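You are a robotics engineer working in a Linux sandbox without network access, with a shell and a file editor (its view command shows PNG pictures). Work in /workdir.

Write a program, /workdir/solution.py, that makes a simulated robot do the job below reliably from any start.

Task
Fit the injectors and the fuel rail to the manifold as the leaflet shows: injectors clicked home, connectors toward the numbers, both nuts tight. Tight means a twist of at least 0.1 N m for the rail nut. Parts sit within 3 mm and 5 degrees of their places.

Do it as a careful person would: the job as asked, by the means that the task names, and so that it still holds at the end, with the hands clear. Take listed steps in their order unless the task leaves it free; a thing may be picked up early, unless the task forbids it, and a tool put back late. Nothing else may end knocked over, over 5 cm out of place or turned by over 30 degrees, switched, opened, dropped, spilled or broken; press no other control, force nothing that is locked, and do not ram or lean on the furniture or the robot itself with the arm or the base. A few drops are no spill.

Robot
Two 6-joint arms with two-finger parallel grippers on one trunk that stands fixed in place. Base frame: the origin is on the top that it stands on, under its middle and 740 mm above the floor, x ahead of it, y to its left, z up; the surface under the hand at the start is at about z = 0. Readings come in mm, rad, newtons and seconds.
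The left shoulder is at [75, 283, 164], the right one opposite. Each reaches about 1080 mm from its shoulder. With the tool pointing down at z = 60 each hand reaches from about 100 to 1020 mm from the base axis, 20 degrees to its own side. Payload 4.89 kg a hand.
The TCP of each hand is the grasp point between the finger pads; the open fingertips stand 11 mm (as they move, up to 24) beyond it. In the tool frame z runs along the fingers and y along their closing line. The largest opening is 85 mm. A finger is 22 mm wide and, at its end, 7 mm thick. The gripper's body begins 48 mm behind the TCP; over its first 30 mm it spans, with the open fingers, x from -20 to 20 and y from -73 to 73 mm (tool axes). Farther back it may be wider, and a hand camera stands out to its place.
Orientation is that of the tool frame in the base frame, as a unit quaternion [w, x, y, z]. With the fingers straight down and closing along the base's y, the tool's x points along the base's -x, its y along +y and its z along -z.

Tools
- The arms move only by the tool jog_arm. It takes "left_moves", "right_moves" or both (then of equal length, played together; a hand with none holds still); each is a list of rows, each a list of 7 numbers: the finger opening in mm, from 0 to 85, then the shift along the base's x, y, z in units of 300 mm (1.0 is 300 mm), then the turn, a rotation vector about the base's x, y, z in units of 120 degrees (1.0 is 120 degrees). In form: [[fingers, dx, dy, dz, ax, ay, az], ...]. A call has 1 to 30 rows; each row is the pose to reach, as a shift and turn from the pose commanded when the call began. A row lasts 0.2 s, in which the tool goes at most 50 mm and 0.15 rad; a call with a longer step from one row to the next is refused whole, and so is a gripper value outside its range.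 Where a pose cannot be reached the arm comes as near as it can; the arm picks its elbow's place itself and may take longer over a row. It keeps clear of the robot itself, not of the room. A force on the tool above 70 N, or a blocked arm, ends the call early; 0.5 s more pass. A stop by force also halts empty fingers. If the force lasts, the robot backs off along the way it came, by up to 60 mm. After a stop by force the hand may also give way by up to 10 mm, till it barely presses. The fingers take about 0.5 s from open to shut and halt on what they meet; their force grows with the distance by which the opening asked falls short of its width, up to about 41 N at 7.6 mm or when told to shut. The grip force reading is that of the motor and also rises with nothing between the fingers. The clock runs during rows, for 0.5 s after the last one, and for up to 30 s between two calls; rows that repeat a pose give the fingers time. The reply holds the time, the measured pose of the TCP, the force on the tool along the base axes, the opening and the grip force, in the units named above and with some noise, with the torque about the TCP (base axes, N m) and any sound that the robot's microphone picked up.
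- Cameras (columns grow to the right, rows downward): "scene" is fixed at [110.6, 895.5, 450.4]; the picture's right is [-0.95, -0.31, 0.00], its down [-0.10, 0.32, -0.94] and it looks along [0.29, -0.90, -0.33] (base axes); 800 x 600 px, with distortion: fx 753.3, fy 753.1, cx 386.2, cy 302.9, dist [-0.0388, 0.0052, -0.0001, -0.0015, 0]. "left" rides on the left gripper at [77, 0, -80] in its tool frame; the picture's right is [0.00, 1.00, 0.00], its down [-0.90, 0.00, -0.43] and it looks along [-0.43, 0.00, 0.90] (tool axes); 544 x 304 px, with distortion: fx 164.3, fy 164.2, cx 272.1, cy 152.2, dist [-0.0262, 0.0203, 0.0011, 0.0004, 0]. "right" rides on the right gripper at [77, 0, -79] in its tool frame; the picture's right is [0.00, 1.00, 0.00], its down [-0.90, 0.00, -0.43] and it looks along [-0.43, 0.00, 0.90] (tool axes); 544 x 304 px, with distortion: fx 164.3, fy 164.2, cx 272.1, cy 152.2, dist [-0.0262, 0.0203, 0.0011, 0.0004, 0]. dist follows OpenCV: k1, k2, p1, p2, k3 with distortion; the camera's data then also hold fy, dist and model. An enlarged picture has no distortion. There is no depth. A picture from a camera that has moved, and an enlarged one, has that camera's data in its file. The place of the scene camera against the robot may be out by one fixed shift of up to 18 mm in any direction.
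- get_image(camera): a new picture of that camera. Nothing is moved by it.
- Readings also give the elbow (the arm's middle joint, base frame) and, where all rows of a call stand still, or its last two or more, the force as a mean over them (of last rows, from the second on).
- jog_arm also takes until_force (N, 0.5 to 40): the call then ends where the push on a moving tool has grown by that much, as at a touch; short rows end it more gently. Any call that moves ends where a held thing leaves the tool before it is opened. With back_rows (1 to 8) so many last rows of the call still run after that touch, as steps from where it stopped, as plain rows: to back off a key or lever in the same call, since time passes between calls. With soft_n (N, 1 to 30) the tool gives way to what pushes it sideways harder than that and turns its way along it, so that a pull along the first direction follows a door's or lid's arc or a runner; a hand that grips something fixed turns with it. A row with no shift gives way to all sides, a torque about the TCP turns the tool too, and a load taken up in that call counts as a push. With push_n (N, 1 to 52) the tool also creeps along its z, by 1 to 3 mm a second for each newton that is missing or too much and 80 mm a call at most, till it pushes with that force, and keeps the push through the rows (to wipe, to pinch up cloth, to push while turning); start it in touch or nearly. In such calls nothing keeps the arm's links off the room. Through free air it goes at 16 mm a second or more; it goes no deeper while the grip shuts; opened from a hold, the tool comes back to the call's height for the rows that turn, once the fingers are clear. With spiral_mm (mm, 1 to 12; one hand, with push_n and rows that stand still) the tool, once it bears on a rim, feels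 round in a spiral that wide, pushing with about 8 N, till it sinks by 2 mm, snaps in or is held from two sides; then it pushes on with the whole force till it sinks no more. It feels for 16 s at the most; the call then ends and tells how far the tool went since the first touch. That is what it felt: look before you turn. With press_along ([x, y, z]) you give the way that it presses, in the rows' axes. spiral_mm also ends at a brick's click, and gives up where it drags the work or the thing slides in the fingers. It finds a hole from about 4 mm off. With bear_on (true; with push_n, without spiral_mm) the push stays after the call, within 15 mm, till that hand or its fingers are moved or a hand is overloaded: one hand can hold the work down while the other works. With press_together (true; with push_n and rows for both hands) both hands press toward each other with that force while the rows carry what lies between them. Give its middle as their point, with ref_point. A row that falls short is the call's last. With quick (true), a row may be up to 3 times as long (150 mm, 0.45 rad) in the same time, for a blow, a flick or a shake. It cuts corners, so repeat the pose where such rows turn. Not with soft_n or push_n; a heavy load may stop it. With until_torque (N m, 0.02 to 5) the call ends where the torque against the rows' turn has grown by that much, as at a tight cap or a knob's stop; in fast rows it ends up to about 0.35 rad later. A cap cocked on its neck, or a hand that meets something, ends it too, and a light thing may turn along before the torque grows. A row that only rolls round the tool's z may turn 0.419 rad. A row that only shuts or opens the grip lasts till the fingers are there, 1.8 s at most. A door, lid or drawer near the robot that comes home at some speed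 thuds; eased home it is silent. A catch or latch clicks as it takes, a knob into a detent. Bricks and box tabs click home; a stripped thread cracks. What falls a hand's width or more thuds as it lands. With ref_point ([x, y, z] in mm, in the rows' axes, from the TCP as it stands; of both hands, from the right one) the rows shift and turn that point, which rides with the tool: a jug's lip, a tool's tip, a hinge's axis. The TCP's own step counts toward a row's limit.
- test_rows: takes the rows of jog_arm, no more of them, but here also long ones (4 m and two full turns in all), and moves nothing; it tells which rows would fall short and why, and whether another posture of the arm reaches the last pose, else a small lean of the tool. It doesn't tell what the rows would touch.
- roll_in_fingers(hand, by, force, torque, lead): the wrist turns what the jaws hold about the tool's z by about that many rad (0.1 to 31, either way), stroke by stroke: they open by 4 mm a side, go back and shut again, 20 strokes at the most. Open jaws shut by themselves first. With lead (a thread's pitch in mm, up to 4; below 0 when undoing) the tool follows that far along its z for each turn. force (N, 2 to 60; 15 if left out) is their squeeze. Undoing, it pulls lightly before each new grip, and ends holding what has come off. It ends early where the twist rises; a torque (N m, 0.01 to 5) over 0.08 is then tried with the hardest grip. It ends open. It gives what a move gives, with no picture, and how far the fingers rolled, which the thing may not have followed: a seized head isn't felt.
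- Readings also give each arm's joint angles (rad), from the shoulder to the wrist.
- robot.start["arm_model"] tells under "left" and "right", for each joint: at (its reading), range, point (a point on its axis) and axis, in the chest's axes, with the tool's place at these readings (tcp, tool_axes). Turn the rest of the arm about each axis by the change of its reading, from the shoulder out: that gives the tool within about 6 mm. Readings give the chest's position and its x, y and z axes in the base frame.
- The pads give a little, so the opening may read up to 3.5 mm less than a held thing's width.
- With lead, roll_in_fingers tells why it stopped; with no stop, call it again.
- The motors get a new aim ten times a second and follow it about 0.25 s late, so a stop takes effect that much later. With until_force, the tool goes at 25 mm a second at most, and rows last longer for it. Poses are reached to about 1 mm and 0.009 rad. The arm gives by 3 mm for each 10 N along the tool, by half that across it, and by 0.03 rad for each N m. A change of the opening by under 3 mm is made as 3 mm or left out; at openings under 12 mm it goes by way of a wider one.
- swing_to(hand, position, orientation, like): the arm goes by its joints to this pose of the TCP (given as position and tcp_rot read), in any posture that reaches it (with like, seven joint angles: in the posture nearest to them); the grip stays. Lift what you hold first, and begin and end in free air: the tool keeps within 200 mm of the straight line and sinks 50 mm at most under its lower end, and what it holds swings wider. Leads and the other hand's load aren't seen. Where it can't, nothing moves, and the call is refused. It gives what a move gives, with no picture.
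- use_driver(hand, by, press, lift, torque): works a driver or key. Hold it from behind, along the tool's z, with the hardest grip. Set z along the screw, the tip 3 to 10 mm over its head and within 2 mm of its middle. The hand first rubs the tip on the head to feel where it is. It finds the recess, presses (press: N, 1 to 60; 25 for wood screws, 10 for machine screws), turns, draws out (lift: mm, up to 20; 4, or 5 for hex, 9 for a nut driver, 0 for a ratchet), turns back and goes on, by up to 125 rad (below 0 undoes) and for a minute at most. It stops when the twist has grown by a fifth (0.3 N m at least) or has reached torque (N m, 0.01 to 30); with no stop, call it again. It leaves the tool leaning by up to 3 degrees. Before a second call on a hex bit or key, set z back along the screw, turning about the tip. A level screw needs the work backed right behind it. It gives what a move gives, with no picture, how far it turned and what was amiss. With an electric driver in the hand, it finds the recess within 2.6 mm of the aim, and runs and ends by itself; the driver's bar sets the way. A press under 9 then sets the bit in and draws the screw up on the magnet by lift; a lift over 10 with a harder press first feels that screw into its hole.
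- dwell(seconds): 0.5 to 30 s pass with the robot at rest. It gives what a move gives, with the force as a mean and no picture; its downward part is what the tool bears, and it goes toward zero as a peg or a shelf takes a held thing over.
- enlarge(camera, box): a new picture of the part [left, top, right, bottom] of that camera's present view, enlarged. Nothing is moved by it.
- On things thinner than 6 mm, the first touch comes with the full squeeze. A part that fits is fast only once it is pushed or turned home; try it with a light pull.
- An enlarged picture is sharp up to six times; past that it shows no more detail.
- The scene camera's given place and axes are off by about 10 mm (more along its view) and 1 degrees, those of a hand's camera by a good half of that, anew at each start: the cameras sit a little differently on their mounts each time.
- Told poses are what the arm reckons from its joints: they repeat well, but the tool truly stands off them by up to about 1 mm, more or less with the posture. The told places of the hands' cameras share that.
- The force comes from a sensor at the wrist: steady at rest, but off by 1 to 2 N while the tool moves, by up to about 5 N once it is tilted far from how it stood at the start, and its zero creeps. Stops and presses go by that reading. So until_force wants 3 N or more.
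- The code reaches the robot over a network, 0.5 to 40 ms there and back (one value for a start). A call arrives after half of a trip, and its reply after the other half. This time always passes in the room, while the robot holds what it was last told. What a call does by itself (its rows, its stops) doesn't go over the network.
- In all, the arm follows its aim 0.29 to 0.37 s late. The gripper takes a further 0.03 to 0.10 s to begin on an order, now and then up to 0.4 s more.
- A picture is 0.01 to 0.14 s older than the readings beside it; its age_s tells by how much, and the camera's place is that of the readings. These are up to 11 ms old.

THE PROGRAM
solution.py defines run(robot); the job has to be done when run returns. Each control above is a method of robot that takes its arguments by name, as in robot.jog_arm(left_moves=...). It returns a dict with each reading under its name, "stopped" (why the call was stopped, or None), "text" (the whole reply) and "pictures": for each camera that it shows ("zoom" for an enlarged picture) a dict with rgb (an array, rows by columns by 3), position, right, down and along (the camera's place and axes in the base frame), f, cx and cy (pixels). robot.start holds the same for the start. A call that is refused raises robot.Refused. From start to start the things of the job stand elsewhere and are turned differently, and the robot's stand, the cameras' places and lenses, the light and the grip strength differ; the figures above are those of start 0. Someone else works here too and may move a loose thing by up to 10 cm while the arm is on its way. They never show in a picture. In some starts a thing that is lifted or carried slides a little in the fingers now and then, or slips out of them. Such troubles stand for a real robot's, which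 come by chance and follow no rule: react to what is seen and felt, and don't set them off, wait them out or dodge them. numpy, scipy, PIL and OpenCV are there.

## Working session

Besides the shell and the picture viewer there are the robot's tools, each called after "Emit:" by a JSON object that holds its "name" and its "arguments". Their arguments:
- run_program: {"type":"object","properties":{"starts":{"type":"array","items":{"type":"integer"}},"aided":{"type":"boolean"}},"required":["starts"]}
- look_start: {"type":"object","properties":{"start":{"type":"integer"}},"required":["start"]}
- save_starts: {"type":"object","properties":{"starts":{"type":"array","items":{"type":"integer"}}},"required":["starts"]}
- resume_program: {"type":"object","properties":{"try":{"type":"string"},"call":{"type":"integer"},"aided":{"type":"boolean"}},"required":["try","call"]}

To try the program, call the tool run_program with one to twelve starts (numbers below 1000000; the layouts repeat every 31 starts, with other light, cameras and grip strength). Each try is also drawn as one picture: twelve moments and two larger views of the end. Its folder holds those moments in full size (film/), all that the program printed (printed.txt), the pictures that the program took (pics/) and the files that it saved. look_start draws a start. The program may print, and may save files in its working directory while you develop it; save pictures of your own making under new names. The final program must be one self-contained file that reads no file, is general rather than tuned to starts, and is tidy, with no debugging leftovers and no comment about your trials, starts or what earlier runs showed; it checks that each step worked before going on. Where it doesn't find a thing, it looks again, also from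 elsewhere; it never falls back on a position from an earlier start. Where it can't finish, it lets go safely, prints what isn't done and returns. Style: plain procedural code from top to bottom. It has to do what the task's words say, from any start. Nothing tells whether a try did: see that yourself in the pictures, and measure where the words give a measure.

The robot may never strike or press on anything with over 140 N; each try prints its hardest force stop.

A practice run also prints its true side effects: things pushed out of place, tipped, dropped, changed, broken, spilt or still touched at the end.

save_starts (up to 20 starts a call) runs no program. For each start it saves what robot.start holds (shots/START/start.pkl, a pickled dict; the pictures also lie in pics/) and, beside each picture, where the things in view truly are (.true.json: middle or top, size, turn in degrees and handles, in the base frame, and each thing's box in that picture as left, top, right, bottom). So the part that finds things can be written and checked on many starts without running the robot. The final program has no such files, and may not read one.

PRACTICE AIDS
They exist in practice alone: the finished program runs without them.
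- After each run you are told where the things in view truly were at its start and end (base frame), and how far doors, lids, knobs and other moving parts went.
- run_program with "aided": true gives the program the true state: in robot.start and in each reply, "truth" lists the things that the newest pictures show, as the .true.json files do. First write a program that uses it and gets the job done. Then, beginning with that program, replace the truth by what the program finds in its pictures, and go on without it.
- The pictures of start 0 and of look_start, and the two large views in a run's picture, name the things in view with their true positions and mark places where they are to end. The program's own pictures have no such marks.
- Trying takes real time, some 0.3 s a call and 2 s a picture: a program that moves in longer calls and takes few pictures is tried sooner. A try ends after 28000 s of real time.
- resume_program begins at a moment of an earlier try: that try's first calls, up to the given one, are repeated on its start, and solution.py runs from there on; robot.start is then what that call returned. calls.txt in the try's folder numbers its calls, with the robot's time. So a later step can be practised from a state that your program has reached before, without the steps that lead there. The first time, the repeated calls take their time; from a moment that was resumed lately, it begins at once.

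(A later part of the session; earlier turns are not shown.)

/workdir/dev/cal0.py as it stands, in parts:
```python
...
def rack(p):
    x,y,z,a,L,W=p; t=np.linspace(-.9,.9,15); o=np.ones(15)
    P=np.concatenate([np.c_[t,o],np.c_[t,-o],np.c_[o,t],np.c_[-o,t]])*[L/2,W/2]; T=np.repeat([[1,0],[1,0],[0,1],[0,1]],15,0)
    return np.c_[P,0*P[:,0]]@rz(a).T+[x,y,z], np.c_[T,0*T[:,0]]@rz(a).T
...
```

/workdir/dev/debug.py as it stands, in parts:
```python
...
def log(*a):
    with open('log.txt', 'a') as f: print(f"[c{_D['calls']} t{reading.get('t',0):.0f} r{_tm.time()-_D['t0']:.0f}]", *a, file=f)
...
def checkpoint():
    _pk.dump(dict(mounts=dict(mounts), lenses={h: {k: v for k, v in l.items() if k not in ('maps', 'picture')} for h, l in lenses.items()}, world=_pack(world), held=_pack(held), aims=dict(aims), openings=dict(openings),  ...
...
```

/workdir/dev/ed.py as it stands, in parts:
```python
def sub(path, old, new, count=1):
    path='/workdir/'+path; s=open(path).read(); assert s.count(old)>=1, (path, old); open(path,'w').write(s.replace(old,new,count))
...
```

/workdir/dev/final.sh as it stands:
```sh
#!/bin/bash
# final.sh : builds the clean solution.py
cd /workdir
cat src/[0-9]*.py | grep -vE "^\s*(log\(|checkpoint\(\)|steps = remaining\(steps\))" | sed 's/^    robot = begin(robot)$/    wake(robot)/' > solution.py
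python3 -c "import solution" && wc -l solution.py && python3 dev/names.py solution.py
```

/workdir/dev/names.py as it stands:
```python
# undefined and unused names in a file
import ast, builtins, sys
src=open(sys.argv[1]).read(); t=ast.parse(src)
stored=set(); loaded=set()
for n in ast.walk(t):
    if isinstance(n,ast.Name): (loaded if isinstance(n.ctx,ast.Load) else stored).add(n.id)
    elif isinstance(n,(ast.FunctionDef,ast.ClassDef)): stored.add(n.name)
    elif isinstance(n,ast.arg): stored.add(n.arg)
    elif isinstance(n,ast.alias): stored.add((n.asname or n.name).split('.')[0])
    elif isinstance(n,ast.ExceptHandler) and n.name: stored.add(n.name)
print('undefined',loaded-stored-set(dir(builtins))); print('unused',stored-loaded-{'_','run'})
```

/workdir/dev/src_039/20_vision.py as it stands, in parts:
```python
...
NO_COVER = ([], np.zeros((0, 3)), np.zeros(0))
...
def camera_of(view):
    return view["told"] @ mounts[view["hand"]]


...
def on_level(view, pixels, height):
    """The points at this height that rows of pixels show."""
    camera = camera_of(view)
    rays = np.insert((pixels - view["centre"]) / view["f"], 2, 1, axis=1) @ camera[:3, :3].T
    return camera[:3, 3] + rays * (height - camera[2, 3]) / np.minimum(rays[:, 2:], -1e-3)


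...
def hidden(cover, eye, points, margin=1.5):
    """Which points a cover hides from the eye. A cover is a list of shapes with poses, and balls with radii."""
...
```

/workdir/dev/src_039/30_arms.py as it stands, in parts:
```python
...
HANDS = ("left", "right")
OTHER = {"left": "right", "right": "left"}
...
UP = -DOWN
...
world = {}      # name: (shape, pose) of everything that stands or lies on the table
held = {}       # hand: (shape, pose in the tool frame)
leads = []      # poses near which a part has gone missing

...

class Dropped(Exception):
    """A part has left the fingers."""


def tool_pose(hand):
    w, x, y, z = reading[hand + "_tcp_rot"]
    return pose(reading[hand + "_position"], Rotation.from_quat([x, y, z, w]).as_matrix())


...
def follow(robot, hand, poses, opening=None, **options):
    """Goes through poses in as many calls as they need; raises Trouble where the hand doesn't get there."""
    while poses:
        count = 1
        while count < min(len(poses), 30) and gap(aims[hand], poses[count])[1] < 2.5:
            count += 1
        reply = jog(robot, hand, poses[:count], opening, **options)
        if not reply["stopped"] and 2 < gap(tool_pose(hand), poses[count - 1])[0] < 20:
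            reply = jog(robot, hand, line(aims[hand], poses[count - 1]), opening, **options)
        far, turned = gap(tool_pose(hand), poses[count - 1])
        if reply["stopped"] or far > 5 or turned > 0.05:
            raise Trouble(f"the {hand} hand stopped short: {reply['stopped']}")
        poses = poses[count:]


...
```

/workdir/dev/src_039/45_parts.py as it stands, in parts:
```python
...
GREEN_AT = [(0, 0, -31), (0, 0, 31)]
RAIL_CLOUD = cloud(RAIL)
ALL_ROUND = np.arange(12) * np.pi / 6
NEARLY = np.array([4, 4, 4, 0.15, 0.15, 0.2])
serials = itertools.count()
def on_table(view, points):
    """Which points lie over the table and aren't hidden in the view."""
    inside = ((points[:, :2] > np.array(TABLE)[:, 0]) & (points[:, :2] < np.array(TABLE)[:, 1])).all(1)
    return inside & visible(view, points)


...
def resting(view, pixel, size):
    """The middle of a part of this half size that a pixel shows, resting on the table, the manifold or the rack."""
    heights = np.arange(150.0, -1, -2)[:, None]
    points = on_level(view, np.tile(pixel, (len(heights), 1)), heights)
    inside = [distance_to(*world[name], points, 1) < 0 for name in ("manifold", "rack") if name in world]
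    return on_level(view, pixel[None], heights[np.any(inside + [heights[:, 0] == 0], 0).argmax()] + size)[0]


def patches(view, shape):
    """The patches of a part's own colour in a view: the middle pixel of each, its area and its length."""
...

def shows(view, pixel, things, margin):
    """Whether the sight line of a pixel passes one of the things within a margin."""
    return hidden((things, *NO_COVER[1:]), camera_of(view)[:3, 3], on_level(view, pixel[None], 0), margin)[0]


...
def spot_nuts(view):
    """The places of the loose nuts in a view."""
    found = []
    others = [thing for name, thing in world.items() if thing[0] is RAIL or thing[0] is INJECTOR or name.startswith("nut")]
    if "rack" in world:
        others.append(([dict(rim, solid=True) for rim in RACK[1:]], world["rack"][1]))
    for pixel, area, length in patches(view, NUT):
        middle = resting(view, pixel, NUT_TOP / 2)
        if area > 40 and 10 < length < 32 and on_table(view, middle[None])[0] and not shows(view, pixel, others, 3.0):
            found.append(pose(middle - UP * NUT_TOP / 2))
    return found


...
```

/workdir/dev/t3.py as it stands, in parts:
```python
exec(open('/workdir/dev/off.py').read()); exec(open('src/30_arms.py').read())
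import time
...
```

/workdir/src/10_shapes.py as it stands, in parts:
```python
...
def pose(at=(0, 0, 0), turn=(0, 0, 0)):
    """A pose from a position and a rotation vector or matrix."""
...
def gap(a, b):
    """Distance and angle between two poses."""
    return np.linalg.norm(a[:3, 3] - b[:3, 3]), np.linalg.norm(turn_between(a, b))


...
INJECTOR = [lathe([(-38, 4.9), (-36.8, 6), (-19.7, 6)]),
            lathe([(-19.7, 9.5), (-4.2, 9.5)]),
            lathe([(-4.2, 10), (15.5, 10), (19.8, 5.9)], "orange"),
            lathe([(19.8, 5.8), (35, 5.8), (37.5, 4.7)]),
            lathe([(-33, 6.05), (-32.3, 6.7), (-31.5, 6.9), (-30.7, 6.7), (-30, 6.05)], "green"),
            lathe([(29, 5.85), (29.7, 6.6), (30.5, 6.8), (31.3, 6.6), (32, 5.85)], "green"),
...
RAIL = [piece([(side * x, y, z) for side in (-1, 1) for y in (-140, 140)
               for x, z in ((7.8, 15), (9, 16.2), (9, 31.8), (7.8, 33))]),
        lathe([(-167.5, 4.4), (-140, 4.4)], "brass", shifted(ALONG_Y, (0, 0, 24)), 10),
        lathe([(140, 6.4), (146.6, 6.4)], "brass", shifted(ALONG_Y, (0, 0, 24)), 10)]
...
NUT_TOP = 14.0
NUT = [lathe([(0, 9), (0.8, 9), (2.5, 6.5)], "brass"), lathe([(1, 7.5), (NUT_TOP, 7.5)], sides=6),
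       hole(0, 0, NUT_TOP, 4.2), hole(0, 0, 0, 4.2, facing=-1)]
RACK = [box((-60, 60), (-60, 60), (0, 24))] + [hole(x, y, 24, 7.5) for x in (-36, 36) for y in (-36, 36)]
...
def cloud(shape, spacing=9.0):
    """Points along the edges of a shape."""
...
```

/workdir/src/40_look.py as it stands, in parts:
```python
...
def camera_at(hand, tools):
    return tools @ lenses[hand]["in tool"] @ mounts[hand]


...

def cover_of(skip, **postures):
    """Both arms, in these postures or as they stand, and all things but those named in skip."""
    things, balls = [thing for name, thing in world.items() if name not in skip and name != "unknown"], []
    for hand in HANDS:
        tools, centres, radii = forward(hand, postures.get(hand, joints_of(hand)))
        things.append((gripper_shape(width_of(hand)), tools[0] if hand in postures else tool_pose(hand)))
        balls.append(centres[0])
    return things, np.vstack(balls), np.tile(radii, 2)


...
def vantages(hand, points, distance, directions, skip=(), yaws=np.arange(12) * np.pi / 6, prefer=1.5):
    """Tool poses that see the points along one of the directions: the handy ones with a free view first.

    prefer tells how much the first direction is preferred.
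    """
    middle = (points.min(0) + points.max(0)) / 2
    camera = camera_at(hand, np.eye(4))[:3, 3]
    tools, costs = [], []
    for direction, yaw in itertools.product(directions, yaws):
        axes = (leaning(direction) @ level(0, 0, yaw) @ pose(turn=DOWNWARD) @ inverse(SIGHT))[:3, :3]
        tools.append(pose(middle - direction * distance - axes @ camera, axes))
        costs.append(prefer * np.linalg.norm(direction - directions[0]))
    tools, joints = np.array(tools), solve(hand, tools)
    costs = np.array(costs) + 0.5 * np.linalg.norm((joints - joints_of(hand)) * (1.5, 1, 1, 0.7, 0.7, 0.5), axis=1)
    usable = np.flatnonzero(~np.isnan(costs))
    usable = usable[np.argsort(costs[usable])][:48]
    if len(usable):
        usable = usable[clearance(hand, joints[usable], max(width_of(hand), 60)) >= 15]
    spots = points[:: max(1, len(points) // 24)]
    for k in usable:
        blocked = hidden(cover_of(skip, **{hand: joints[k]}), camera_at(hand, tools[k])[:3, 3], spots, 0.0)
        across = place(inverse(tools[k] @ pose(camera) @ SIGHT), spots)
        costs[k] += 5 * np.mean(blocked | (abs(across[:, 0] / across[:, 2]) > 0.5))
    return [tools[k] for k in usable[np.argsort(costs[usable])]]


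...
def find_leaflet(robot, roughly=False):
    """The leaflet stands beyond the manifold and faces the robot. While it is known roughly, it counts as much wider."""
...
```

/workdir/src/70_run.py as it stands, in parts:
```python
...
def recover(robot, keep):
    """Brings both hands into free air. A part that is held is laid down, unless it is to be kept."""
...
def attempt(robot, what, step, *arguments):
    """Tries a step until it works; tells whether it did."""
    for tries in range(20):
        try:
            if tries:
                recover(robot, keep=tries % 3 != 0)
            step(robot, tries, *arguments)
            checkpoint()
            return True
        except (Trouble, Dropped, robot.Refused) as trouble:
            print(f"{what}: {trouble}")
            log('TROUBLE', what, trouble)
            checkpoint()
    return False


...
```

```bash
cd /workdir && dev/final.sh && cat dev/debug.py | head -120
```

```text
1934 solution.py
undefined set()
unused set()

# ======== development only
import pickle as _pk, time as _tm, traceback as _tb
np.set_printoptions(suppress=True, linewidth=200, precision=2)
_D = {'n': 0, 't0': _tm.time(), 'calls': 0, 'truth': None}
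def six(T): return np.r_[T[:3,3].round(2),np.degrees(Rotation.from_matrix(T[:3,:3]).as_rotvec()).round(2)]
def log(*a):
    with open('log.txt', 'a') as f: print(f"[c{_D['calls']} t{reading.get('t',0):.0f} r{_tm.time()-_D['t0']:.0f}]", *a, file=f)
_NAMES = {id(v): k for k, v in list(globals().items()) if isinstance(v, list) and k.isupper()}
def _pack(things): return {k: (_NAMES.get(id(s), s), T) for k, (s, T) in things.items()}
def _unpack(things): return {k: (globals()[s] if isinstance(s, str) else s, T) for k, (s, T) in things.items()}
_make_view = make_view
def make_view(picture, hand, cover):
    v = _make_view(picture, hand, cover); v['picture'] = picture; _D['n'] += 1; v['n'] = _D['n']
    _pk.dump(dict(picture=picture, hand=hand, reading=dict(reading), mounts=dict(mounts), world=_pack(world), held=_pack(held), truth=_D['truth'], call=_D['calls'],
                  who=[f.name for f in _tb.extract_stack()[-6:-1]]), open(f"v{_D['n']:03d}.pkl", 'wb'))
    return v
_fit = fit
def fit(shape, frame, views, *a, **k):
    T, s = _fit(shape, frame, views, *a, **k)
    rec = (_NAMES.get(id(shape), '?'), [v.get('n') for v in views], frame, T, s, dict(mounts), _tb.extract_stack()[-2].name)
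    _pk.dump(rec, open('fits.pkl', 'ab'))
    return T, s
class _Spy:
    def __init__(self, robot): self._r = robot; self.start = robot.start; self.Refused = robot.Refused; _D['truth'] = robot.start.get('truth')
    def __getattr__(self, name):
        def call(**k):
            try: r = getattr(self._r, name)(**k)
            except self.Refused as e: log('REFUSED', name, e); raise
            _D['calls'] += 1
            if r.get('truth'): _D['truth'] = r['truth']
            opts = {a: b for a, b in k.items() if not a.endswith('_moves') and a not in ('box', 'camera')}
            extra = [l for l in r['text'].split('\n') if not l.startswith(('t:', 'left_', 'right_', 'chest', 'head pan')) and 'joints allow' not in l and 'of its own' not in l]
            if name != 'enlarge' and (opts or extra or r['stopped']):
                h = k.get('hand') or ('left' if 'left_moves' in k else 'right')
                log('  ', name, h, opts, '|', (r['stopped'] or '')[:75], '|', [e[:260] for e in extra if e != r['stopped']], r.get(h+'_position'), 'F', r.get(h+'_ft_force'), 'M', r.get(h+'_moment'), 'op', r.get(h+'_opening'), r.get(h+'_grip_force'))
            return r
        return call
_jog = jog
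def jog(robot, hand, poses, *a, **k):
    r = _jog(robot, hand, poses, *a, **k); far, turned = gap(tool_pose(hand), poses[-1])
    if far > 1.5 or turned > 0.02: log('   off', hand, six(inverse(poses[-1]) @ tool_pose(hand)), 'F', reading[hand + '_ft_force'])
    return r
def tr(kind, zmin=30): return [(t['centre'], t['yaw'], t['tilt']) for t in (_D['truth'] or []) if kind in t['name'] and 'leaflet' not in t['name'] and t['centre'][2] > zmin]
def checkpoint():
    _pk.dump(dict(mounts=dict(mounts), lenses={h: {k: v for k, v in l.items() if k not in ('maps', 'picture')} for h, l in lenses.items()}, world=_pack(world), held=_pack(held), aims=dict(aims), openings=dict(openings), calls=_D['calls'], extra={k: globals()[k] for k in ('manifolds',)}, leads=list(leads), step=_D.get('step')), open(f"state{_D['calls']:04d}.pkl", 'wb'))
def restore(robot, path):
    s = _pk.load(open('/workdir/runs/' + path, 'rb')); note(robot.start)
    mounts.update(s['mounts']); lenses.update(s['lenses']); world.update(_unpack(s['world'])); held.update(_unpack(s['held'])); aims.update(s['aims']); openings.update(s['openings']); _D['calls'] = s['calls']
    for k, v in s.get('extra', {}).items(): globals()[k].update(v)
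    leads.extend(s.get('leads', [])); [next(serials) for _ in range(100 + s['calls'])]

_CENTRE = {'INJECTOR': ('injector', (7, 0, 0)), 'RAIL': ('fuel rail', (19, -10.5, 17)), 'NUT': ('nut', (0, 0, 7))}
def truly(shape, frame):
    kind = _NAMES.get(id(shape))
    if kind not in _CENTRE or not _D['truth']: return ''
    word, c = _CENTRE[kind]; c = place(frame, c)
    ts = [t for t in _D['truth'] if word in t['name'] and 'leaflet' not in t['name']]
    if not ts: return 'T none'
    t = min(ts, key=lambda t: np.linalg.norm(c - t['centre']))
    return f"T-me {(np.array(t['centre']) - c).round(1)} yaw {t['yaw']} tilt {t['tilt']}/{np.degrees(np.arccos(frame[2, 2].clip(-1, 1))):.0f}"
RESUME = None   # (checkpoint, name of first step)
def begin(robot):
    global RESUME
    robot = _Spy(robot)
    if isinstance(RESUME, list):
        def off(r):
            s = _pk.load(open('/workdir/runs/' + r[0], 'rb'))
            return sum(np.linalg.norm(s['aims'][h][:3, 3] - robot.start[h + '_position']) for h in HANDS)
        RESUME = min(RESUME, key=off)
    if RESUME: restore(robot, RESUME[0])
    else: wake(robot)
    return robot
def remaining(steps):
    if not RESUME: return steps
    names = [s[0] for s in steps]
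    return steps[names.index(RESUME[1]):names.index(RESUME[2]) + 1 if len(RESUME) > 2 else None]
_attempt = attempt
def attempt(robot, what, step, *arguments):
    if RESUME and RESUME[1] == what and not _D.get('resumed'):
        _D['resumed'] = True; first = step; step = lambda robot, tries, *a: (recover(robot, True), first(robot, tries + 1, *a))
    return _attempt(robot, what, step, *arguments)
```

Emit:
{"name": "run_program", "arguments": {"starts": [79,93]}}

```text
start 79: the program ran to its end; ended at 948 s after 336 calls; force stops 0; side effects: none; picture: runs/045_start79/film.png
truly, at the start (base frame, mm): fuel rail middle [155.0, -185.0, 17.0], turned 73.0 degrees; orange injector middle [451.0, -12.0, 9.0], turned -155.0 degrees; orange injector middle [146.0, 25.0, 9.0], turned -97.0 degrees; orange injector middle [465.0, 100.0, 9.0], turned -23.0 degrees; orange injector middle [213.0, 47.0, 9.0], turned 179.0 degrees; rail nut middle [350.0, -397.0, 7.0], turned -77.0 degrees; rail nut middle [263.0, -44.0, 7.0], turned -143.0 degrees; fuel rail leaflet middle [650.0, -26.0, 133.0], turned -91.0 degrees
truly, at the end (base frame, mm): fuel rail middle [354.0, -31.0, 113.0], turned -90.0 degrees; orange injector middle [328.0, -134.0, 72.0], turned -90.0 degrees; orange injector middle [328.0, 18.0, 72.0], turned -90.0 degrees; orange injector middle [328.0, 94.0, 72.0], turned -90.0 degrees; orange injector middle [328.0, -58.0, 72.0], turned -91.0 degrees; rail nut middle [371.0, -96.0, 137.0], turned -112.0 degrees; rail nut middle [371.0, 56.0, 137.0], turned -52.0 degrees
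Done.

start 93: the program ran to its end; ended at 1306 s after 474 calls; force stops 0; side effects: none; picture: runs/045_start93/film.png
truly, at the start (base frame, mm): fuel rail middle [186.0, -211.0, 17.0], turned 163.0 degrees; orange injector middle [451.0, 99.0, 13.0], turned 21.0 degrees; orange injector middle [437.0, 299.0, 9.0], turned -36.0 degrees; orange injector middle [153.0, 325.0, 9.0], turned -148.0 degrees; orange injector middle [298.0, 72.0, 15.0], turned -169.0 degrees; rail nut middle [553.0, -346.0, 7.0], turned 148.0 degrees; rail nut middle [461.0, -59.0, 7.0], turned -126.0 degrees; fuel rail leaflet middle [612.0, 178.0, 133.0], turned -92.0 degrees
truly, at the end (base frame, mm): fuel rail middle [354.0, 20.0, 113.0], turned -90.0 degrees; orange injector middle [328.0, -84.0, 72.0], turned -90.0 degrees; orange injector middle [328.0, -8.0, 72.0], turned -91.0 degrees; orange injector middle [328.0, 68.0, 72.0], turned -91.0 degrees; orange injector middle [328.0, 144.0, 72.0], turned -90.0 degrees; rail nut middle [371.0, -46.0, 137.0], turned -110.0 degrees; rail nut middle [371.0, 106.0, 137.0], turned -53.0 degrees; fuel rail leaflet middle [612.0, 178.0, 133.0], turned -92.0 degrees
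the first injector: the injector can't be passed on as it is held
the first injector: the part has slipped out of the right hand
the third injector: the part has slipped out of the left hand
the third injector: the part has slipped out of the right hand
the third injector: the part has slipped out of the left hand
the third injector: the part has slipped out of the left hand
the fourth injector: the injector can't be passed on as it is held
Done.
```

```bash
cd /workdir && ls runs/045_start93 | head; ls runs/045_start93/pics | wc -l; head -c 1500 runs/045_start93/calls.txt; echo; grep -n -i "left the\|leaves\|slip\|thud" runs/045_start93/calls.txt | cut -c1-300 | head -20
```

```text
calls.txt
film
film.png
pics
printed.txt
solution.py
280
1 3.0 s jog_arm
2 5.0 s jog_arm
3 5.0 s enlarge
4 8.0 s jog_arm
5 8.0 s enlarge
6 12.2 s jog_arm
7 16.2 s jog_arm
8 16.3 s enlarge
9 19.2 s jog_arm
10 19.2 s enlarge
11 21.4 s jog_arm
12 21.5 s enlarge
13 24.6 s jog_arm
14 24.7 s enlarge
15 29.6 s jog_arm
16 29.7 s enlarge
17 32.3 s jog_arm
18 32.3 s enlarge
19 36.5 s jog_arm
20 40.2 s jog_arm
21 40.2 s enlarge
22 43.2 s jog_arm
23 43.2 s enlarge
24 46.0 s jog_arm
25 46.0 s enlarge
26 48.4 s jog_arm
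27 48.4 s enlarge
28 53.0 s jog_arm
29 53.0 s enlarge
30 55.6 s jog_arm
31 55.6 s enlarge
32 60.0 s jog_arm
33 60.0 s enlarge
34 63.5 s jog_arm
35 66.5 s jog_arm
36 66.5 s enlarge
37 71.2 s jog_arm
38 73.3 s jog_arm
39 73.3 s enlarge
40 75.6 s jog_arm
41 75.6 s enlarge
42 79.6 s jog_arm
43 79.6 s enlarge
44 84.4 s jog_arm
45 88.9 s jog_arm
46 94.6 s jog_arm
47 94.6 s enlarge
48 97.5 s jog_arm
49 97.5 s enlarge
50 100.3 s jog_arm
51 100.3 s enlarge
52 102.3 s jog_arm
53 102.3 s enlarge
54 134.7 s jog_arm
55 138.5 s jog_arm
56 138.6 s enlarge
57 141.9 s jog_arm
58 142.0 s enlarge
59 148.8 s jog_arm
60 148.8 s enlarge
61 151.5 s jog_arm
62 154.4 s jog_arm
63 155.9 s jog_arm
64 157.6 s jog_arm
65 159.3 s jog_arm
66 163.1 s jog_arm
67 164.4 s jog_arm
68 165.5 s jog_arm
69 167.3 s jog_arm
70 167.4 s enlarge
71 170.1 s jog_arm
72 170.2 s enlarge
73 173.9 s jog_arm
74 173.9 s enlarge
75 175.3 s jog_arm
76 178.2 s jog_arm
77 179.7 s jog_arm
78 181.6 s jog_arm
79 183.8 s jog_arm
80 185.1 s jog_arm
81 191.4 s jog_arm
82 195.1 s jog_arm
83 19
```

View /workdir/runs/045_start93/film.png

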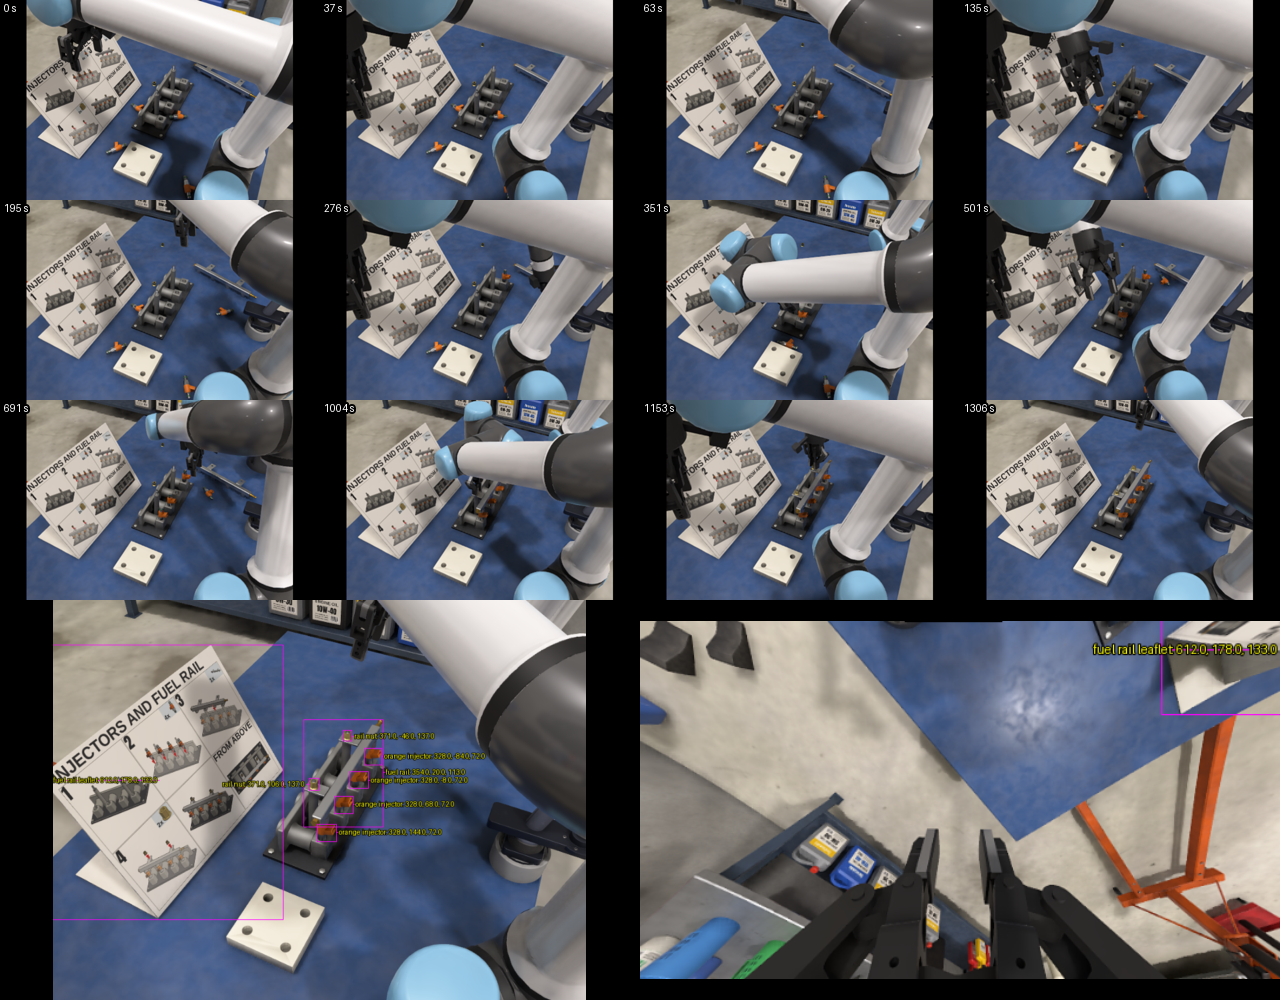

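```bash
cd /workdir && cat runs/0*/log.txt | grep -oP "jog_arm \w+ \{[^}]*\} \| [^|]*\|" | sed -E 's/[0-9.-]+//g; s/(left|right)/H/g' | sort | uniq -c | sort -rn | cut -c1-170 | head -30; grep -n "force" runs/044_start48/log.txt | grep -v until_force | cut -c1-600 | head -4
```

```text
   1439 jog_arm H {'until_force': } |  |
    689 jog_arm H {'push_n': , 'press_along': [, , ], 'soft_n': } |  |
    305 jog_arm H {'until_force': } | stopped in row  (H hand): the force on the tool changed by as much as  |
    265 jog_arm H {} |  |
    211 jog_arm H {'until_force': } | stopped in row  (H hand): the force on the tool changed by as much as |
     35 jog_arm H {'until_force': } | stopped in row  (H hand): the force on the tool changed by as much as w |
     20 jog_arm H {'push_n': , 'press_along': [, , ], 'spiral_mm': } |  |
     19 jog_arm H {'push_n': , 'press_along': [, , ]} |  |
     15 jog_arm H {} | stopped in row  (H hand): the held thing H the tool; the commanded  |
     14 jog_arm H {'push_n': , 'soft_n': } |  |
     13 jog_arm H {} | stopped in row  (H hand): the held thing H the tool; the commanded p |
      9 jog_arm H {} | stopped in row  (H hand): the held thing H the tool; the commanded |
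      5 jog_arm H {'push_n': , 'press_along': [, , ], 'spiral_mm': } | stopped in row  (H hand): it sank and bears again, or is held from two |
      4 jog_arm H {} | stopped in row  (H hand): the force on the tool passed its limit at  |
      4 jog_arm H {} | stopped in row  (H hand): the force on the tool passed its limit at   |
      3 jog_arm H {'until_force': } | None |
      2 jog_arm H {'push_n': , 'press_along': [, , ], 'spiral_mm': } | stopped in row  (H hand): it sank and bears again, or is held from two  |
      1 jog_arm H {'until_force': } | stopped in row  (H hand): the force on the tool changed by as much as was asked; the commanded pose now lies on the row's line, as f
      1 jog_arm H {'until_force': } | stopped in row  (H hand): the arm was blocked (forearm on something o |
      1 jog_arm H {'push_n': } | None |
      1 jog_arm H {'push_n': , 'press_along': [, , ]} | stopped in row  (H hand): the force on the tool passed its limit at   |
141:[c315 t617 r685]    roll_in_fingers left {'hand': 'left', 'by': 19, 'force': 20, 'torque': 0.25, 'lead': np.float64(1.25)} |  | ['fingers rolled: 17.802', 'strokes: 7'] [371.3, 56.0, 164.0] F [-0.4, -0.7, 0.6] M [0.1, -0.05, 0.01] op 19.9 0.1
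144:[c321 t685 r737]    roll_in_fingers left {'hand': 'left', 'by': 19, 'force': 20, 'torque': 0.25, 'lead': np.float64(1.25)} |  | ['fingers rolled: 17.802', 'strokes: 7'] [371.0, 56.0, 159.7] F [0.0, -0.6, 0.6] M [0.09, -0.02, 0.03] op 19.9 0.1
147:[c327 t754 r767]    roll_in_fingers left {'hand': 'left', 'by': 19, 'force': 20, 'torque': 0.25, 'lead': np.float64(1.25)} | the twist at the wrist rose to the torque asked for | ['fingers rolled: 2.129', 'strokes: 4', 'stopped: the twist at the wrist rose to the torque asked for'] [371.7, 55.8, 160.2] F [-0.4, -0.6, 0.2] M [0.1, -0.08, 0.02] op 19.9 0.1
148:[c328 t776 r779]    roll_in_fingers left {'hand': 'left', 'by': 3, 'force': 20, 'torque': 0.25, 'lead': np.float64(1.25)} | the twist at the wrist rose to the torque asked for | ['fingers rolled: 0.017', 'strokes: 2', 'stopped: the twist at the wrist rose to the torque asked for'] [371.7, 55.8, 160.1] F [-1.4, -0.5, -1.0] M [0.06, -0.22, 0.04] op 19.9 0.0
```

```bash
cd /workdir && cat dev/t29.py; python3 dev/t29.py 2>&1 | tail -40; cat dev/t30.py; cat dev/off.py | head -60
```

```text
import glob,re,pickle,numpy as np
for f in sorted(glob.glob('runs/0[2-4]*/log.txt')):
    run=f[:-8]; st=sorted(glob.glob(run+'/state*.pkl'))
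    if not st: continue
    M=pickle.load(open(st[-1],'rb'))['world']['manifold'][1]
    L=open(f).read().split('\n')
    for i,l in enumerate(L):
        if 'held thing left the tool' in l:
            p=np.array(eval(re.findall(r'\[[-\d., ]+\] F',l)[0][:-2]))
            t=[x for x in L[i:i+4] if 'TROUBLE' in x]
            q=(np.linalg.inv(M)@np.r_[p,1])[:3].round()
            print(run[5:],q,'OVER' if -45<q[0]<110 and abs(q[1])<175 else '',t[0].split('TROUBLE')[1][:22] if t else '')
021_start1 [-30.  27. 176.] OVER  injector 1 the part h
021_start1 [-11. 112. 143.] OVER  injector 1 the part h
021_start1 [  84. -178.  204.]   the rail the part has
022_start5 [-128.   74.   73.]   injector 2 the part h
022_start5 [-23. -80. 199.] OVER  injector 4 the part h
022_start8 [  -3. -105.  147.] OVER  injector 4 the part h
022_start8 [  53. -353.   85.]   the rail the part has
023_start13 [ 19. 456.  77.]   the third injector th
023_start13 [ 67. 286. 155.]   the third injector th
023_start14 [-91.  57. 287.]   the fourth injector t
025_start1 [-47. -58.  86.]   the first injector th
025_start16 [-115. -213.  118.]   the first injector th
027_start18 [ 230. -266.   74.]   the rail the part has
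027_start18 [-134. -141.   76.]   the rail the part has
027_start18 [-127. -141.   76.]   the rail the part has
036_start14 [-55. -12. 185.]   the second injector t
036_start14 [-142. -166.   72.]   the second injector t
036_start14 [ -97. -205.   76.]   the second injector t
036_start8 [  97. -134.  212.] OVER  the second nut the pa
037_start8 [-121. -252.   51.]   the second nut the pa
037_start8 [-103. -122.   62.]   the second nut the pa
037_start8 [ 172. -397.   76.]   the second nut the pa
039_start36 [-106.   78.  194.]   the fourth injector t
039_start36 [-23.  24. 178.] OVER  the first nut the par
039_start38 [-117.   63.   71.]   the fourth injector t
039_start38 [-33.  -6. 199.] OVER  the first nut the par
039_start38 [118. -55. 174.]   the second nut the pa
039_start39 [-21.  47. 173.] OVER  the second injector t
039_start40 [172. 279.  77.]   the second injector t
044_start46 [-126.   99.  150.]   the third injector th
044_start46 [-77.   0. 138.]   the third injector th
044_start47 [ -34. -172.  181.] OVER  the third injector th
044_start47 [ -93. -163.   88.]   the third injector th
044_start47 [-149.  145.   69.]   the third injector th
044_start48 [313. 249. 262.]  
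044_start49 [-80.   1. 143.]   the first injector th
exec(open('/workdir/dev/off.py').read())
import time
class Stop(Exception): pass
def park(*a): raise Stop
for a in sys.argv[1:]:
    r,c=a.split(':'); state(f'runs/{r}/state{int(c):04d}.pkl')
    for name in loose():
        if gap(world[name][1],world['manifold'][1])[0]>150: continue
        t0=time.time(); ch=choose_grip(name); print(a,name,six(world[name][1]).round(),ch and (round(ch[0],1),ch[1],six(inverse(world[name][1])@ch[3][1]).round(0),ch[3][2:]),time.time()-t0)
        if ch and ch[0]<9: continue
        t0=time.time()
        try: sweep_out(None,name)
        except Stop: pass
        print(time.time()-t0)
import sys, glob, pickle, os
exec(''.join(open(f).read() for f in sorted(glob.glob('/workdir/src/[0-9]*.py'))))
np.set_printoptions(suppress=True,linewidth=200,precision=2)
def _unpack(things): return {k: (globals()[s] if isinstance(s, str) else s, T) for k, (s, T) in things.items()}
def load(f, skip=(), state=True):
    z=pickle.load(open(f,'rb'))
    if state:
        mounts.update(z['mounts']); reading.clear(); reading.update(z['reading']); world.clear(); world.update(_unpack(z['world'])); held.clear(); held.update(_unpack(z['held']))
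    if skip=='all': skip=list(world)
    if skip=='loose': skip=[n for n in world if n.startswith('loose') or n in('rail','rack')]
    cover=cover_of(skip)
    v=make_view(z['picture'],z['hand'],cover); v['rgb']=z['picture']['rgb']; v['z']=z; v['file']=f
    return v
def overlay(v,items,sc=2,label=None):
    im=cv2.resize(v['rgb'][:,:,::-1],None,fx=sc,fy=sc,interpolation=cv2.INTER_CUBIC)
    for shape,T in items:
        try: P,px,n,c=outline(shape,T,v); o,w=seek_edges(v,px,n,c,2)
        except Exception as e: continue
        for p,oo,ww in zip(px,o,w):
            cv2.circle(im,tuple(((p+.5)*sc*16-8).round().astype(int)),int(10*sc),(0,255,0) if ww>.5 and abs(oo)<1.3 else (0,0,255),-1,cv2.LINE_AA,4)
    if label: cv2.putText(im,label,(4,14),cv2.FONT_HERSHEY_SIMPLEX,.45,(0,0,0),3); cv2.putText(im,label,(4,14),cv2.FONT_HERSHEY_SIMPLEX,.45,(0,255,255),1)
    return im
def sheet(ims,cols,out='pics/a.png'):
    H=max(i.shape[0] for i in ims); W=max(i.shape[1] for i in ims); rows=(len(ims)+cols-1)//cols
    o=np.zeros((rows*H,cols*W,3),np.uint8)
    for k,i in enumerate(ims):
        r,c=divmod(k,cols); o[r*H:r*H+i.shape[0],c*W:c*W+i.shape[1]]=i
    cv2.imwrite('/workdir/'+out,o)
def six(T): return np.r_[T[:3,3].round(2),np.degrees(Rotation.from_matrix(T[:3,:3]).as_rotvec()).round(2)]
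def fits(run):
    out=[]
    with open(run+'/fits.pkl','rb') as f:
        while True:
            try: out.append(pickle.load(f))
            except EOFError: return out
def state(path):
    s=pickle.load(open(path,'rb')); run=os.path.dirname(path)
    vs=[f for f in sorted(glob.glob(run+'/v*.pkl')) if pickle.load(open(f,'rb'))['call']<=s['calls']]
    load(vs[-1]); world.clear(); held.clear()
    mounts.update(s['mounts']); lenses.update(s['lenses']); world.update(_unpack(s['world'])); held.update(_unpack(s['held'])); aims.update(s['aims']); openings.update(s['openings'])
    for k, v in s.get('extra', {}).items(): globals()[k].update(v)
def log(*a): print(*a)
def truly(*a): return ''
```

```bash
cd /workdir && cat dev/ed.py && cp -r src dev/src_045 && python3 - <<'EOF'
import sys; sys.path.insert(0,'dev')
from ed import sub
sub('src/30_arms.py','''class Dropped(Exception):
    """A part has left the fingers."""
''','''class Dropped(Exception):
    """A part has left the fingers."""


class Bumped(Exception):
    """An arm has met something where the way should be clear."""
''')
sub('src/30_arms.py','''        far, turned = gap(tool_pose(hand), poses[count - 1])
        if reply["stopped"] or far > 5''','''        if reply["stopped"] and not options:
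            leads.append(tool_pose(hand))
            raise Bumped(f"the {hand} arm has met something")
        far, turned = gap(tool_pose(hand), poses[count - 1])
        if reply["stopped"] or far > 5''')
sub('src/30_arms.py','leads = []      # poses near which a part has gone missing','leads = []      # poses near which things may no longer be as they were seen')
sub('src/70_run.py','''    """Tries a step until it works; tells whether it did."""
    for tries in range(20):
        try:
            if tries:
                recover(robot, keep=tries % 3 != 0)
''','''    """Tries a step until it works, or an arm has met something too often; tells whether it worked."""
    bumps = []
    for tries in range(20):
        try:
            if tries:
                recover(robot, keep=tries % 3 != 0 and not bumps[-1])
                if bumps[-1]:
                    find_leaflet(robot)
''')
sub('src/70_run.py','''        except (Trouble, Dropped, robot.Refused) as trouble:
            print(f"{what}: {trouble}")
            log('TROUBLE', what, trouble)
            checkpoint()
''','''        except (Trouble, Dropped, Bumped, robot.Refused, ValueError) as trouble:
            print(f"{what}: {trouble}")
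            log('TROUBLE', what, trouble)
            checkpoint()
            bumps.append(isinstance(trouble, Bumped))
        if sum(bumps) == 3:
            break
''')
sub('src/40_look.py','''def cover_of(skip, **postures):
    """Both arms, in these postures or as they stand, and all things but those named in skip."""
    things, balls = [thing for name, thing in world.items() if name not in skip and name != "unknown"], []
    for hand in HANDS:
''','''def cover_of(skip, hands=HANDS, **postures):
    """The arms, in these postures or as they stand, and all things but those named in skip."""
    things, balls = [thing for name, thing in world.items() if name not in skip and name != "unknown"], []
    for hand in hands:
''')
sub('src/40_look.py','np.tile(radii, 2)','np.tile(radii, len(hands))')
sub('src/40_look.py','''    middle = (points.min(0) + points.max(0)) / 2
    camera = camera_at(hand, np.eye(4))[:3, 3]
''','''    middle, spots = (points.min(0) + points.max(0)) / 2, points[:: max(1, len(points) // 24)]
    camera, around = camera_at(hand, np.eye(4))[:3, 3], cover_of(skip, [OTHER[hand]])
    shaded = np.repeat([hidden(around, middle - direction * distance, spots, 0.0).mean() for direction in directions], len(yaws))
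''')
sub('src/40_look.py','usable = usable[np.argsort(costs[usable])][:48]','usable = usable[np.argsort((costs + 5 * shaded)[usable])][:48]')
sub('src/40_look.py','''    spots = points[:: max(1, len(points) // 24)]
    for k in usable:''','''    for k in usable:''')
sub('src/45_parts.py','''    """The middle of a part of this half size that a pixel shows, resting on the table, the manifold or the rack."""''','''    """The middle of a part of this half size that a pixel shows, resting on the table, the work or the rack."""''')
sub('src/45_parts.py','for name in ("manifold", "rack") if name in world]','for name in ("manifold", "rail", "rack") if name in world]')
sub('src/45_parts.py','''def shows(view, pixel, things, margin):
    """Whether the sight line of a pixel passes one of the things within a margin."""
    return hidden((things, *NO_COVER[1:]), camera_of(view)[:3, 3], on_level(view, pixel[None], 0), margin)[0]''','''def shows(view, pixel, things, margin, height=0.0):
    """Whether the sight line of a pixel, down to a height, passes one of the things within a margin."""
    return hidden((things, *NO_COVER[1:]), camera_of(view)[:3, 3], on_level(view, pixel[None], height), margin)[0]''')
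sub('src/45_parts.py','''    others = [thing for name, thing in world.items() if thing[0] is RAIL or thing[0] is INJECTOR or name.startswith("nut")]
    if "rack" in world:
        others.append(([dict(rim, solid=True) for rim in RACK[1:]], world["rack"][1]))
    for pixel, area, length in patches(view, NUT):
        middle = resting(view, pixel, NUT_TOP / 2)
        if area > 40 and 10 < length < 32 and on_table(view, middle[None])[0] and not shows(view, pixel, others, 3.0):
            found.append(pose(middle - UP * NUT_TOP / 2))''','''    others = [thing for name, thing in world.items() if name.startswith(("loose rail", "loose injector", "injector", "nut"))]
    others += [(alike, world[name][1]) for name, alike in LIKE_NUTS.items() if name in world]
    for pixel, area, length in patches(view, NUT):
        middle = resting(view, pixel, NUT_TOP / 2)
        foot = middle - UP * NUT_TOP / 2
        if area > 40 and 10 < length < 32 and on_table(view, middle[None])[0] and not shows(view, pixel, others, 3.0, foot[2]):
            found.append(pose(foot))''')
sub('src/45_parts.py','''RAIL_CLOUD = cloud(RAIL)
''','''RAIL_CLOUD = cloud(RAIL)
LIKE_NUTS = {"rail": RAIL[1:3], "rack": [dict(rim, solid=True) for rim in RACK[1:]]}
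''')
EOF
for s in 43 44 45 46 47 49 62 64 68 69; do echo == $s; grep -E "INJECT drop NUT|TROUBLE" runs/044_start$s/log.txt | grep -i "nut" | cut -c1-150 | head -6; done
```

```text
def sub(path, old, new, count=1):
    path='/workdir/'+path; s=open(path).read(); assert s.count(old)>=1, (path, old); open(path,'w').write(s.replace(old,new,count))
def cut(path, start, end, new=''):
    path='/workdir/'+path; s=open(path).read(); a=s.index(start); b=s.index(end,a) if end else len(s); open(path,'w').write(s[:a]+new+s[b:])
== 43
[c278 t578 r617] INJECT drop NUT [315.65  53.97 187.05  -0.1   -0.06  60.  ] in manifold [-19.08  23.62 187.05  -0.1   -0.06  60.05]
[c280 t581 r619] TROUBLE the first nut the part has slipped out of the right hand
[c355 t866 r849] TROUBLE the second nut the loose nut 15 isn't where it was
[c387 t940 r986] TROUBLE the second nut there is no room to grip the loose nut 16
[c417 t1030 r1058] TROUBLE the second nut the loose nut 17 isn't where it was
[c447 t1093 r1272] TROUBLE the second nut there is no room to grip the loose nut 18
== 44
[c264 t522 r526] INJECT drop NUT [351.2  143.7  177.35   0.    -0.    60.  ] in manifold [ 16.73  13.89 177.35   0.    -0.    59.92]
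[c266 t525 r528] TROUBLE the first nut the part has slipped out of the right hand
[c279 t560 r637] TROUBLE the first nut there is no room to grip the loose nut 14
[c335 t845 r924] TROUBLE the second nut there is no room to grip the loose nut 15
[c346 t907 r1038] TROUBLE the second nut there is no room to grip the loose nut 16
[c357 t968 r1227] TROUBLE the second nut there is no room to grip the loose nut 17
== 45
[c314 t736 r894] INJECT drop NUT [353.59 -47.28 182.95  -0.42   0.28 119.9 ] in manifold [ 17.35 -77.71 182.95  -0.41   0.28 119.77]
[c316 t739 r896] TROUBLE the first nut the part has slipped out of the right hand
[c385 t994 r1122] TROUBLE the second nut no nut is found
[c406 t1040 r1174] TROUBLE the second nut no nut is found
[c427 t1082 r1216] TROUBLE the second nut no nut is found
[c448 t1124 r1266] TROUBLE the second nut no nut is found
== 46
[c334 t704 r758] INJECT drop NUT [356.44 -73.8  195.15   0.2    0.11  -0.25] in manifold [  72.1  -104.95  195.15    0.2     0.11   -0.15]
[c336 t706 r759] TROUBLE the first nut the part has slipped out of the left hand
[c411 t1005 r992] TROUBLE the second nut the part has moved
[c425 t1034 r1017] INJECT drop NUT [260.69  12.34 176.59   0.04   0.37 -60.21] in manifold [-23.82 -19.   176.59   0.04   0.37 -60.1 ]
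[c427 t1037 r1018] TROUBLE the second nut the part has slipped out of the left hand
[c442 t1079 r1182] TROUBLE the second nut there is no room to grip the loose nut 20
== 47
[c327 t735 r813] INJECT drop NUT [370.96 222.62 191.65  -0.36   0.07   0.25] in manifold [ 35.47  91.82 191.65  -0.36   0.07   0.16]
[c329 t738 r814] TROUBLE the first nut the part has slipped out of the right hand
[c354 t800 r863] TROUBLE the first nut the nut had to be laid down to be gripped anew
[c412 t1066 r1101] INJECT drop NUT [395.23 154.91 189.15   0.28  -0.14 119.9 ] in manifold [ 59.62  24.06 189.15   0.28  -0.14 119.8 ]
[c414 t1069 r1102] TROUBLE the second nut the part has slipped out of the right hand
[c426 t1099 r1276] TROUBLE the second nut there is no room to grip the loose nut 21
== 49
[c272 t539 r553] INJECT drop NUT [309.26 -26.15 184.95  -0.24   0.24  60.  ] in manifold [  23.75 -106.57  184.95   -0.24    0.24   59.79]
[c274 t542 r555] TROUBLE the first nut the part has slipped out of the left hand
[c296 t600 r622] TROUBLE the first nut the nut had to be laid down to be gripped anew
[c306 t622 r639] TROUBLE the first nut the part has moved
[c384 t908 r880] TROUBLE the second nut the nut had to be laid down to be gripped anew
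[c402 t956 r926] INJECT drop NUT [285.88 -35.88 185.45  -0.16  -0.04 -59.9 ] in manifold [   0.33 -116.21  185.45   -0.16   -0.04  -60.11]
== 62
[c283 t567 r668] INJECT drop NUT [350.47 134.35 194.65  -0.06   0.1   59.9 ] in manifold [ 15.58 104.78 194.65  -0.06   0.1   59.78]
[c285 t570 r670] TROUBLE the first nut the part has slipped out of the right hand
[c359 t851 r907] TROUBLE the second nut the loose nut 15 isn't where it was
[c388 t921 r961] TROUBLE the second nut the loose nut 16 isn't where it was
[c397 t954 r1000] TROUBLE the second nut the loose nut 17 isn't where it was
[c427 t1017 r1197] TROUBLE the second nut there is no room to grip the loose nut 18
== 64
[c263 t532 r559] INJECT drop NUT [346.93 119.95 193.95  -0.    -0.14 120.  ] in manifold [ 60.79 -10.47 193.95   0.    -0.14 120.04]
[c265 t534 r561] TROUBLE the first nut the part has slipped out of the right hand
[c277 t565 r589] TROUBLE the first nut the loose nut 7 isn't where it was
[c287 t594 r612] TROUBLE the first nut the loose nut 15 isn't where it was
[c360 t896 r863] TROUBLE the second nut the part has moved
[c369 t935 r925] TROUBLE the second nut no clear way for the left arm
== 68
[c282 t603 r671] INJECT drop NUT [264.52 -13.98 181.59   0.09   0.31  -0.29] in manifold [ 28.5   55.91 181.59   0.09   0.31  -0.11]
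[c284 t606 r673] TROUBLE the first nut the part has slipped out of the left hand
[c296 t643 r700] TROUBLE the first nut the loose nut 15 isn't where it was
[c307 t672 r751] TROUBLE the first nut there is no room to grip the loose nut 16
[c383 t1020 r1026] TROUBLE the second nut the part has moved
[c390 t1049 r1052] TROUBLE the second nut the loose nut 20 isn't where it was
== 69
[c278 t571 r634] INJECT drop NUT [402.06 245.02 181.86  -0.08   0.06 119.75] in manifold [ 66.13 114.58 181.86  -0.08   0.06 119.87]
[c280 t574 r636] TROUBLE the first nut the part has slipped out of the left hand
[c292 t599 r700] TROUBLE the first nut there is no room to grip the loose nut 15
[c345 t882 r978] TROUBLE the second nut there is no room to grip the loose nut 16
[c357 t944 r1097] TROUBLE the second nut there is no room to grip the loose nut 17
[c369 t1002 r1273] TROUBLE the second nut there is no room to grip the loose nut 18
```

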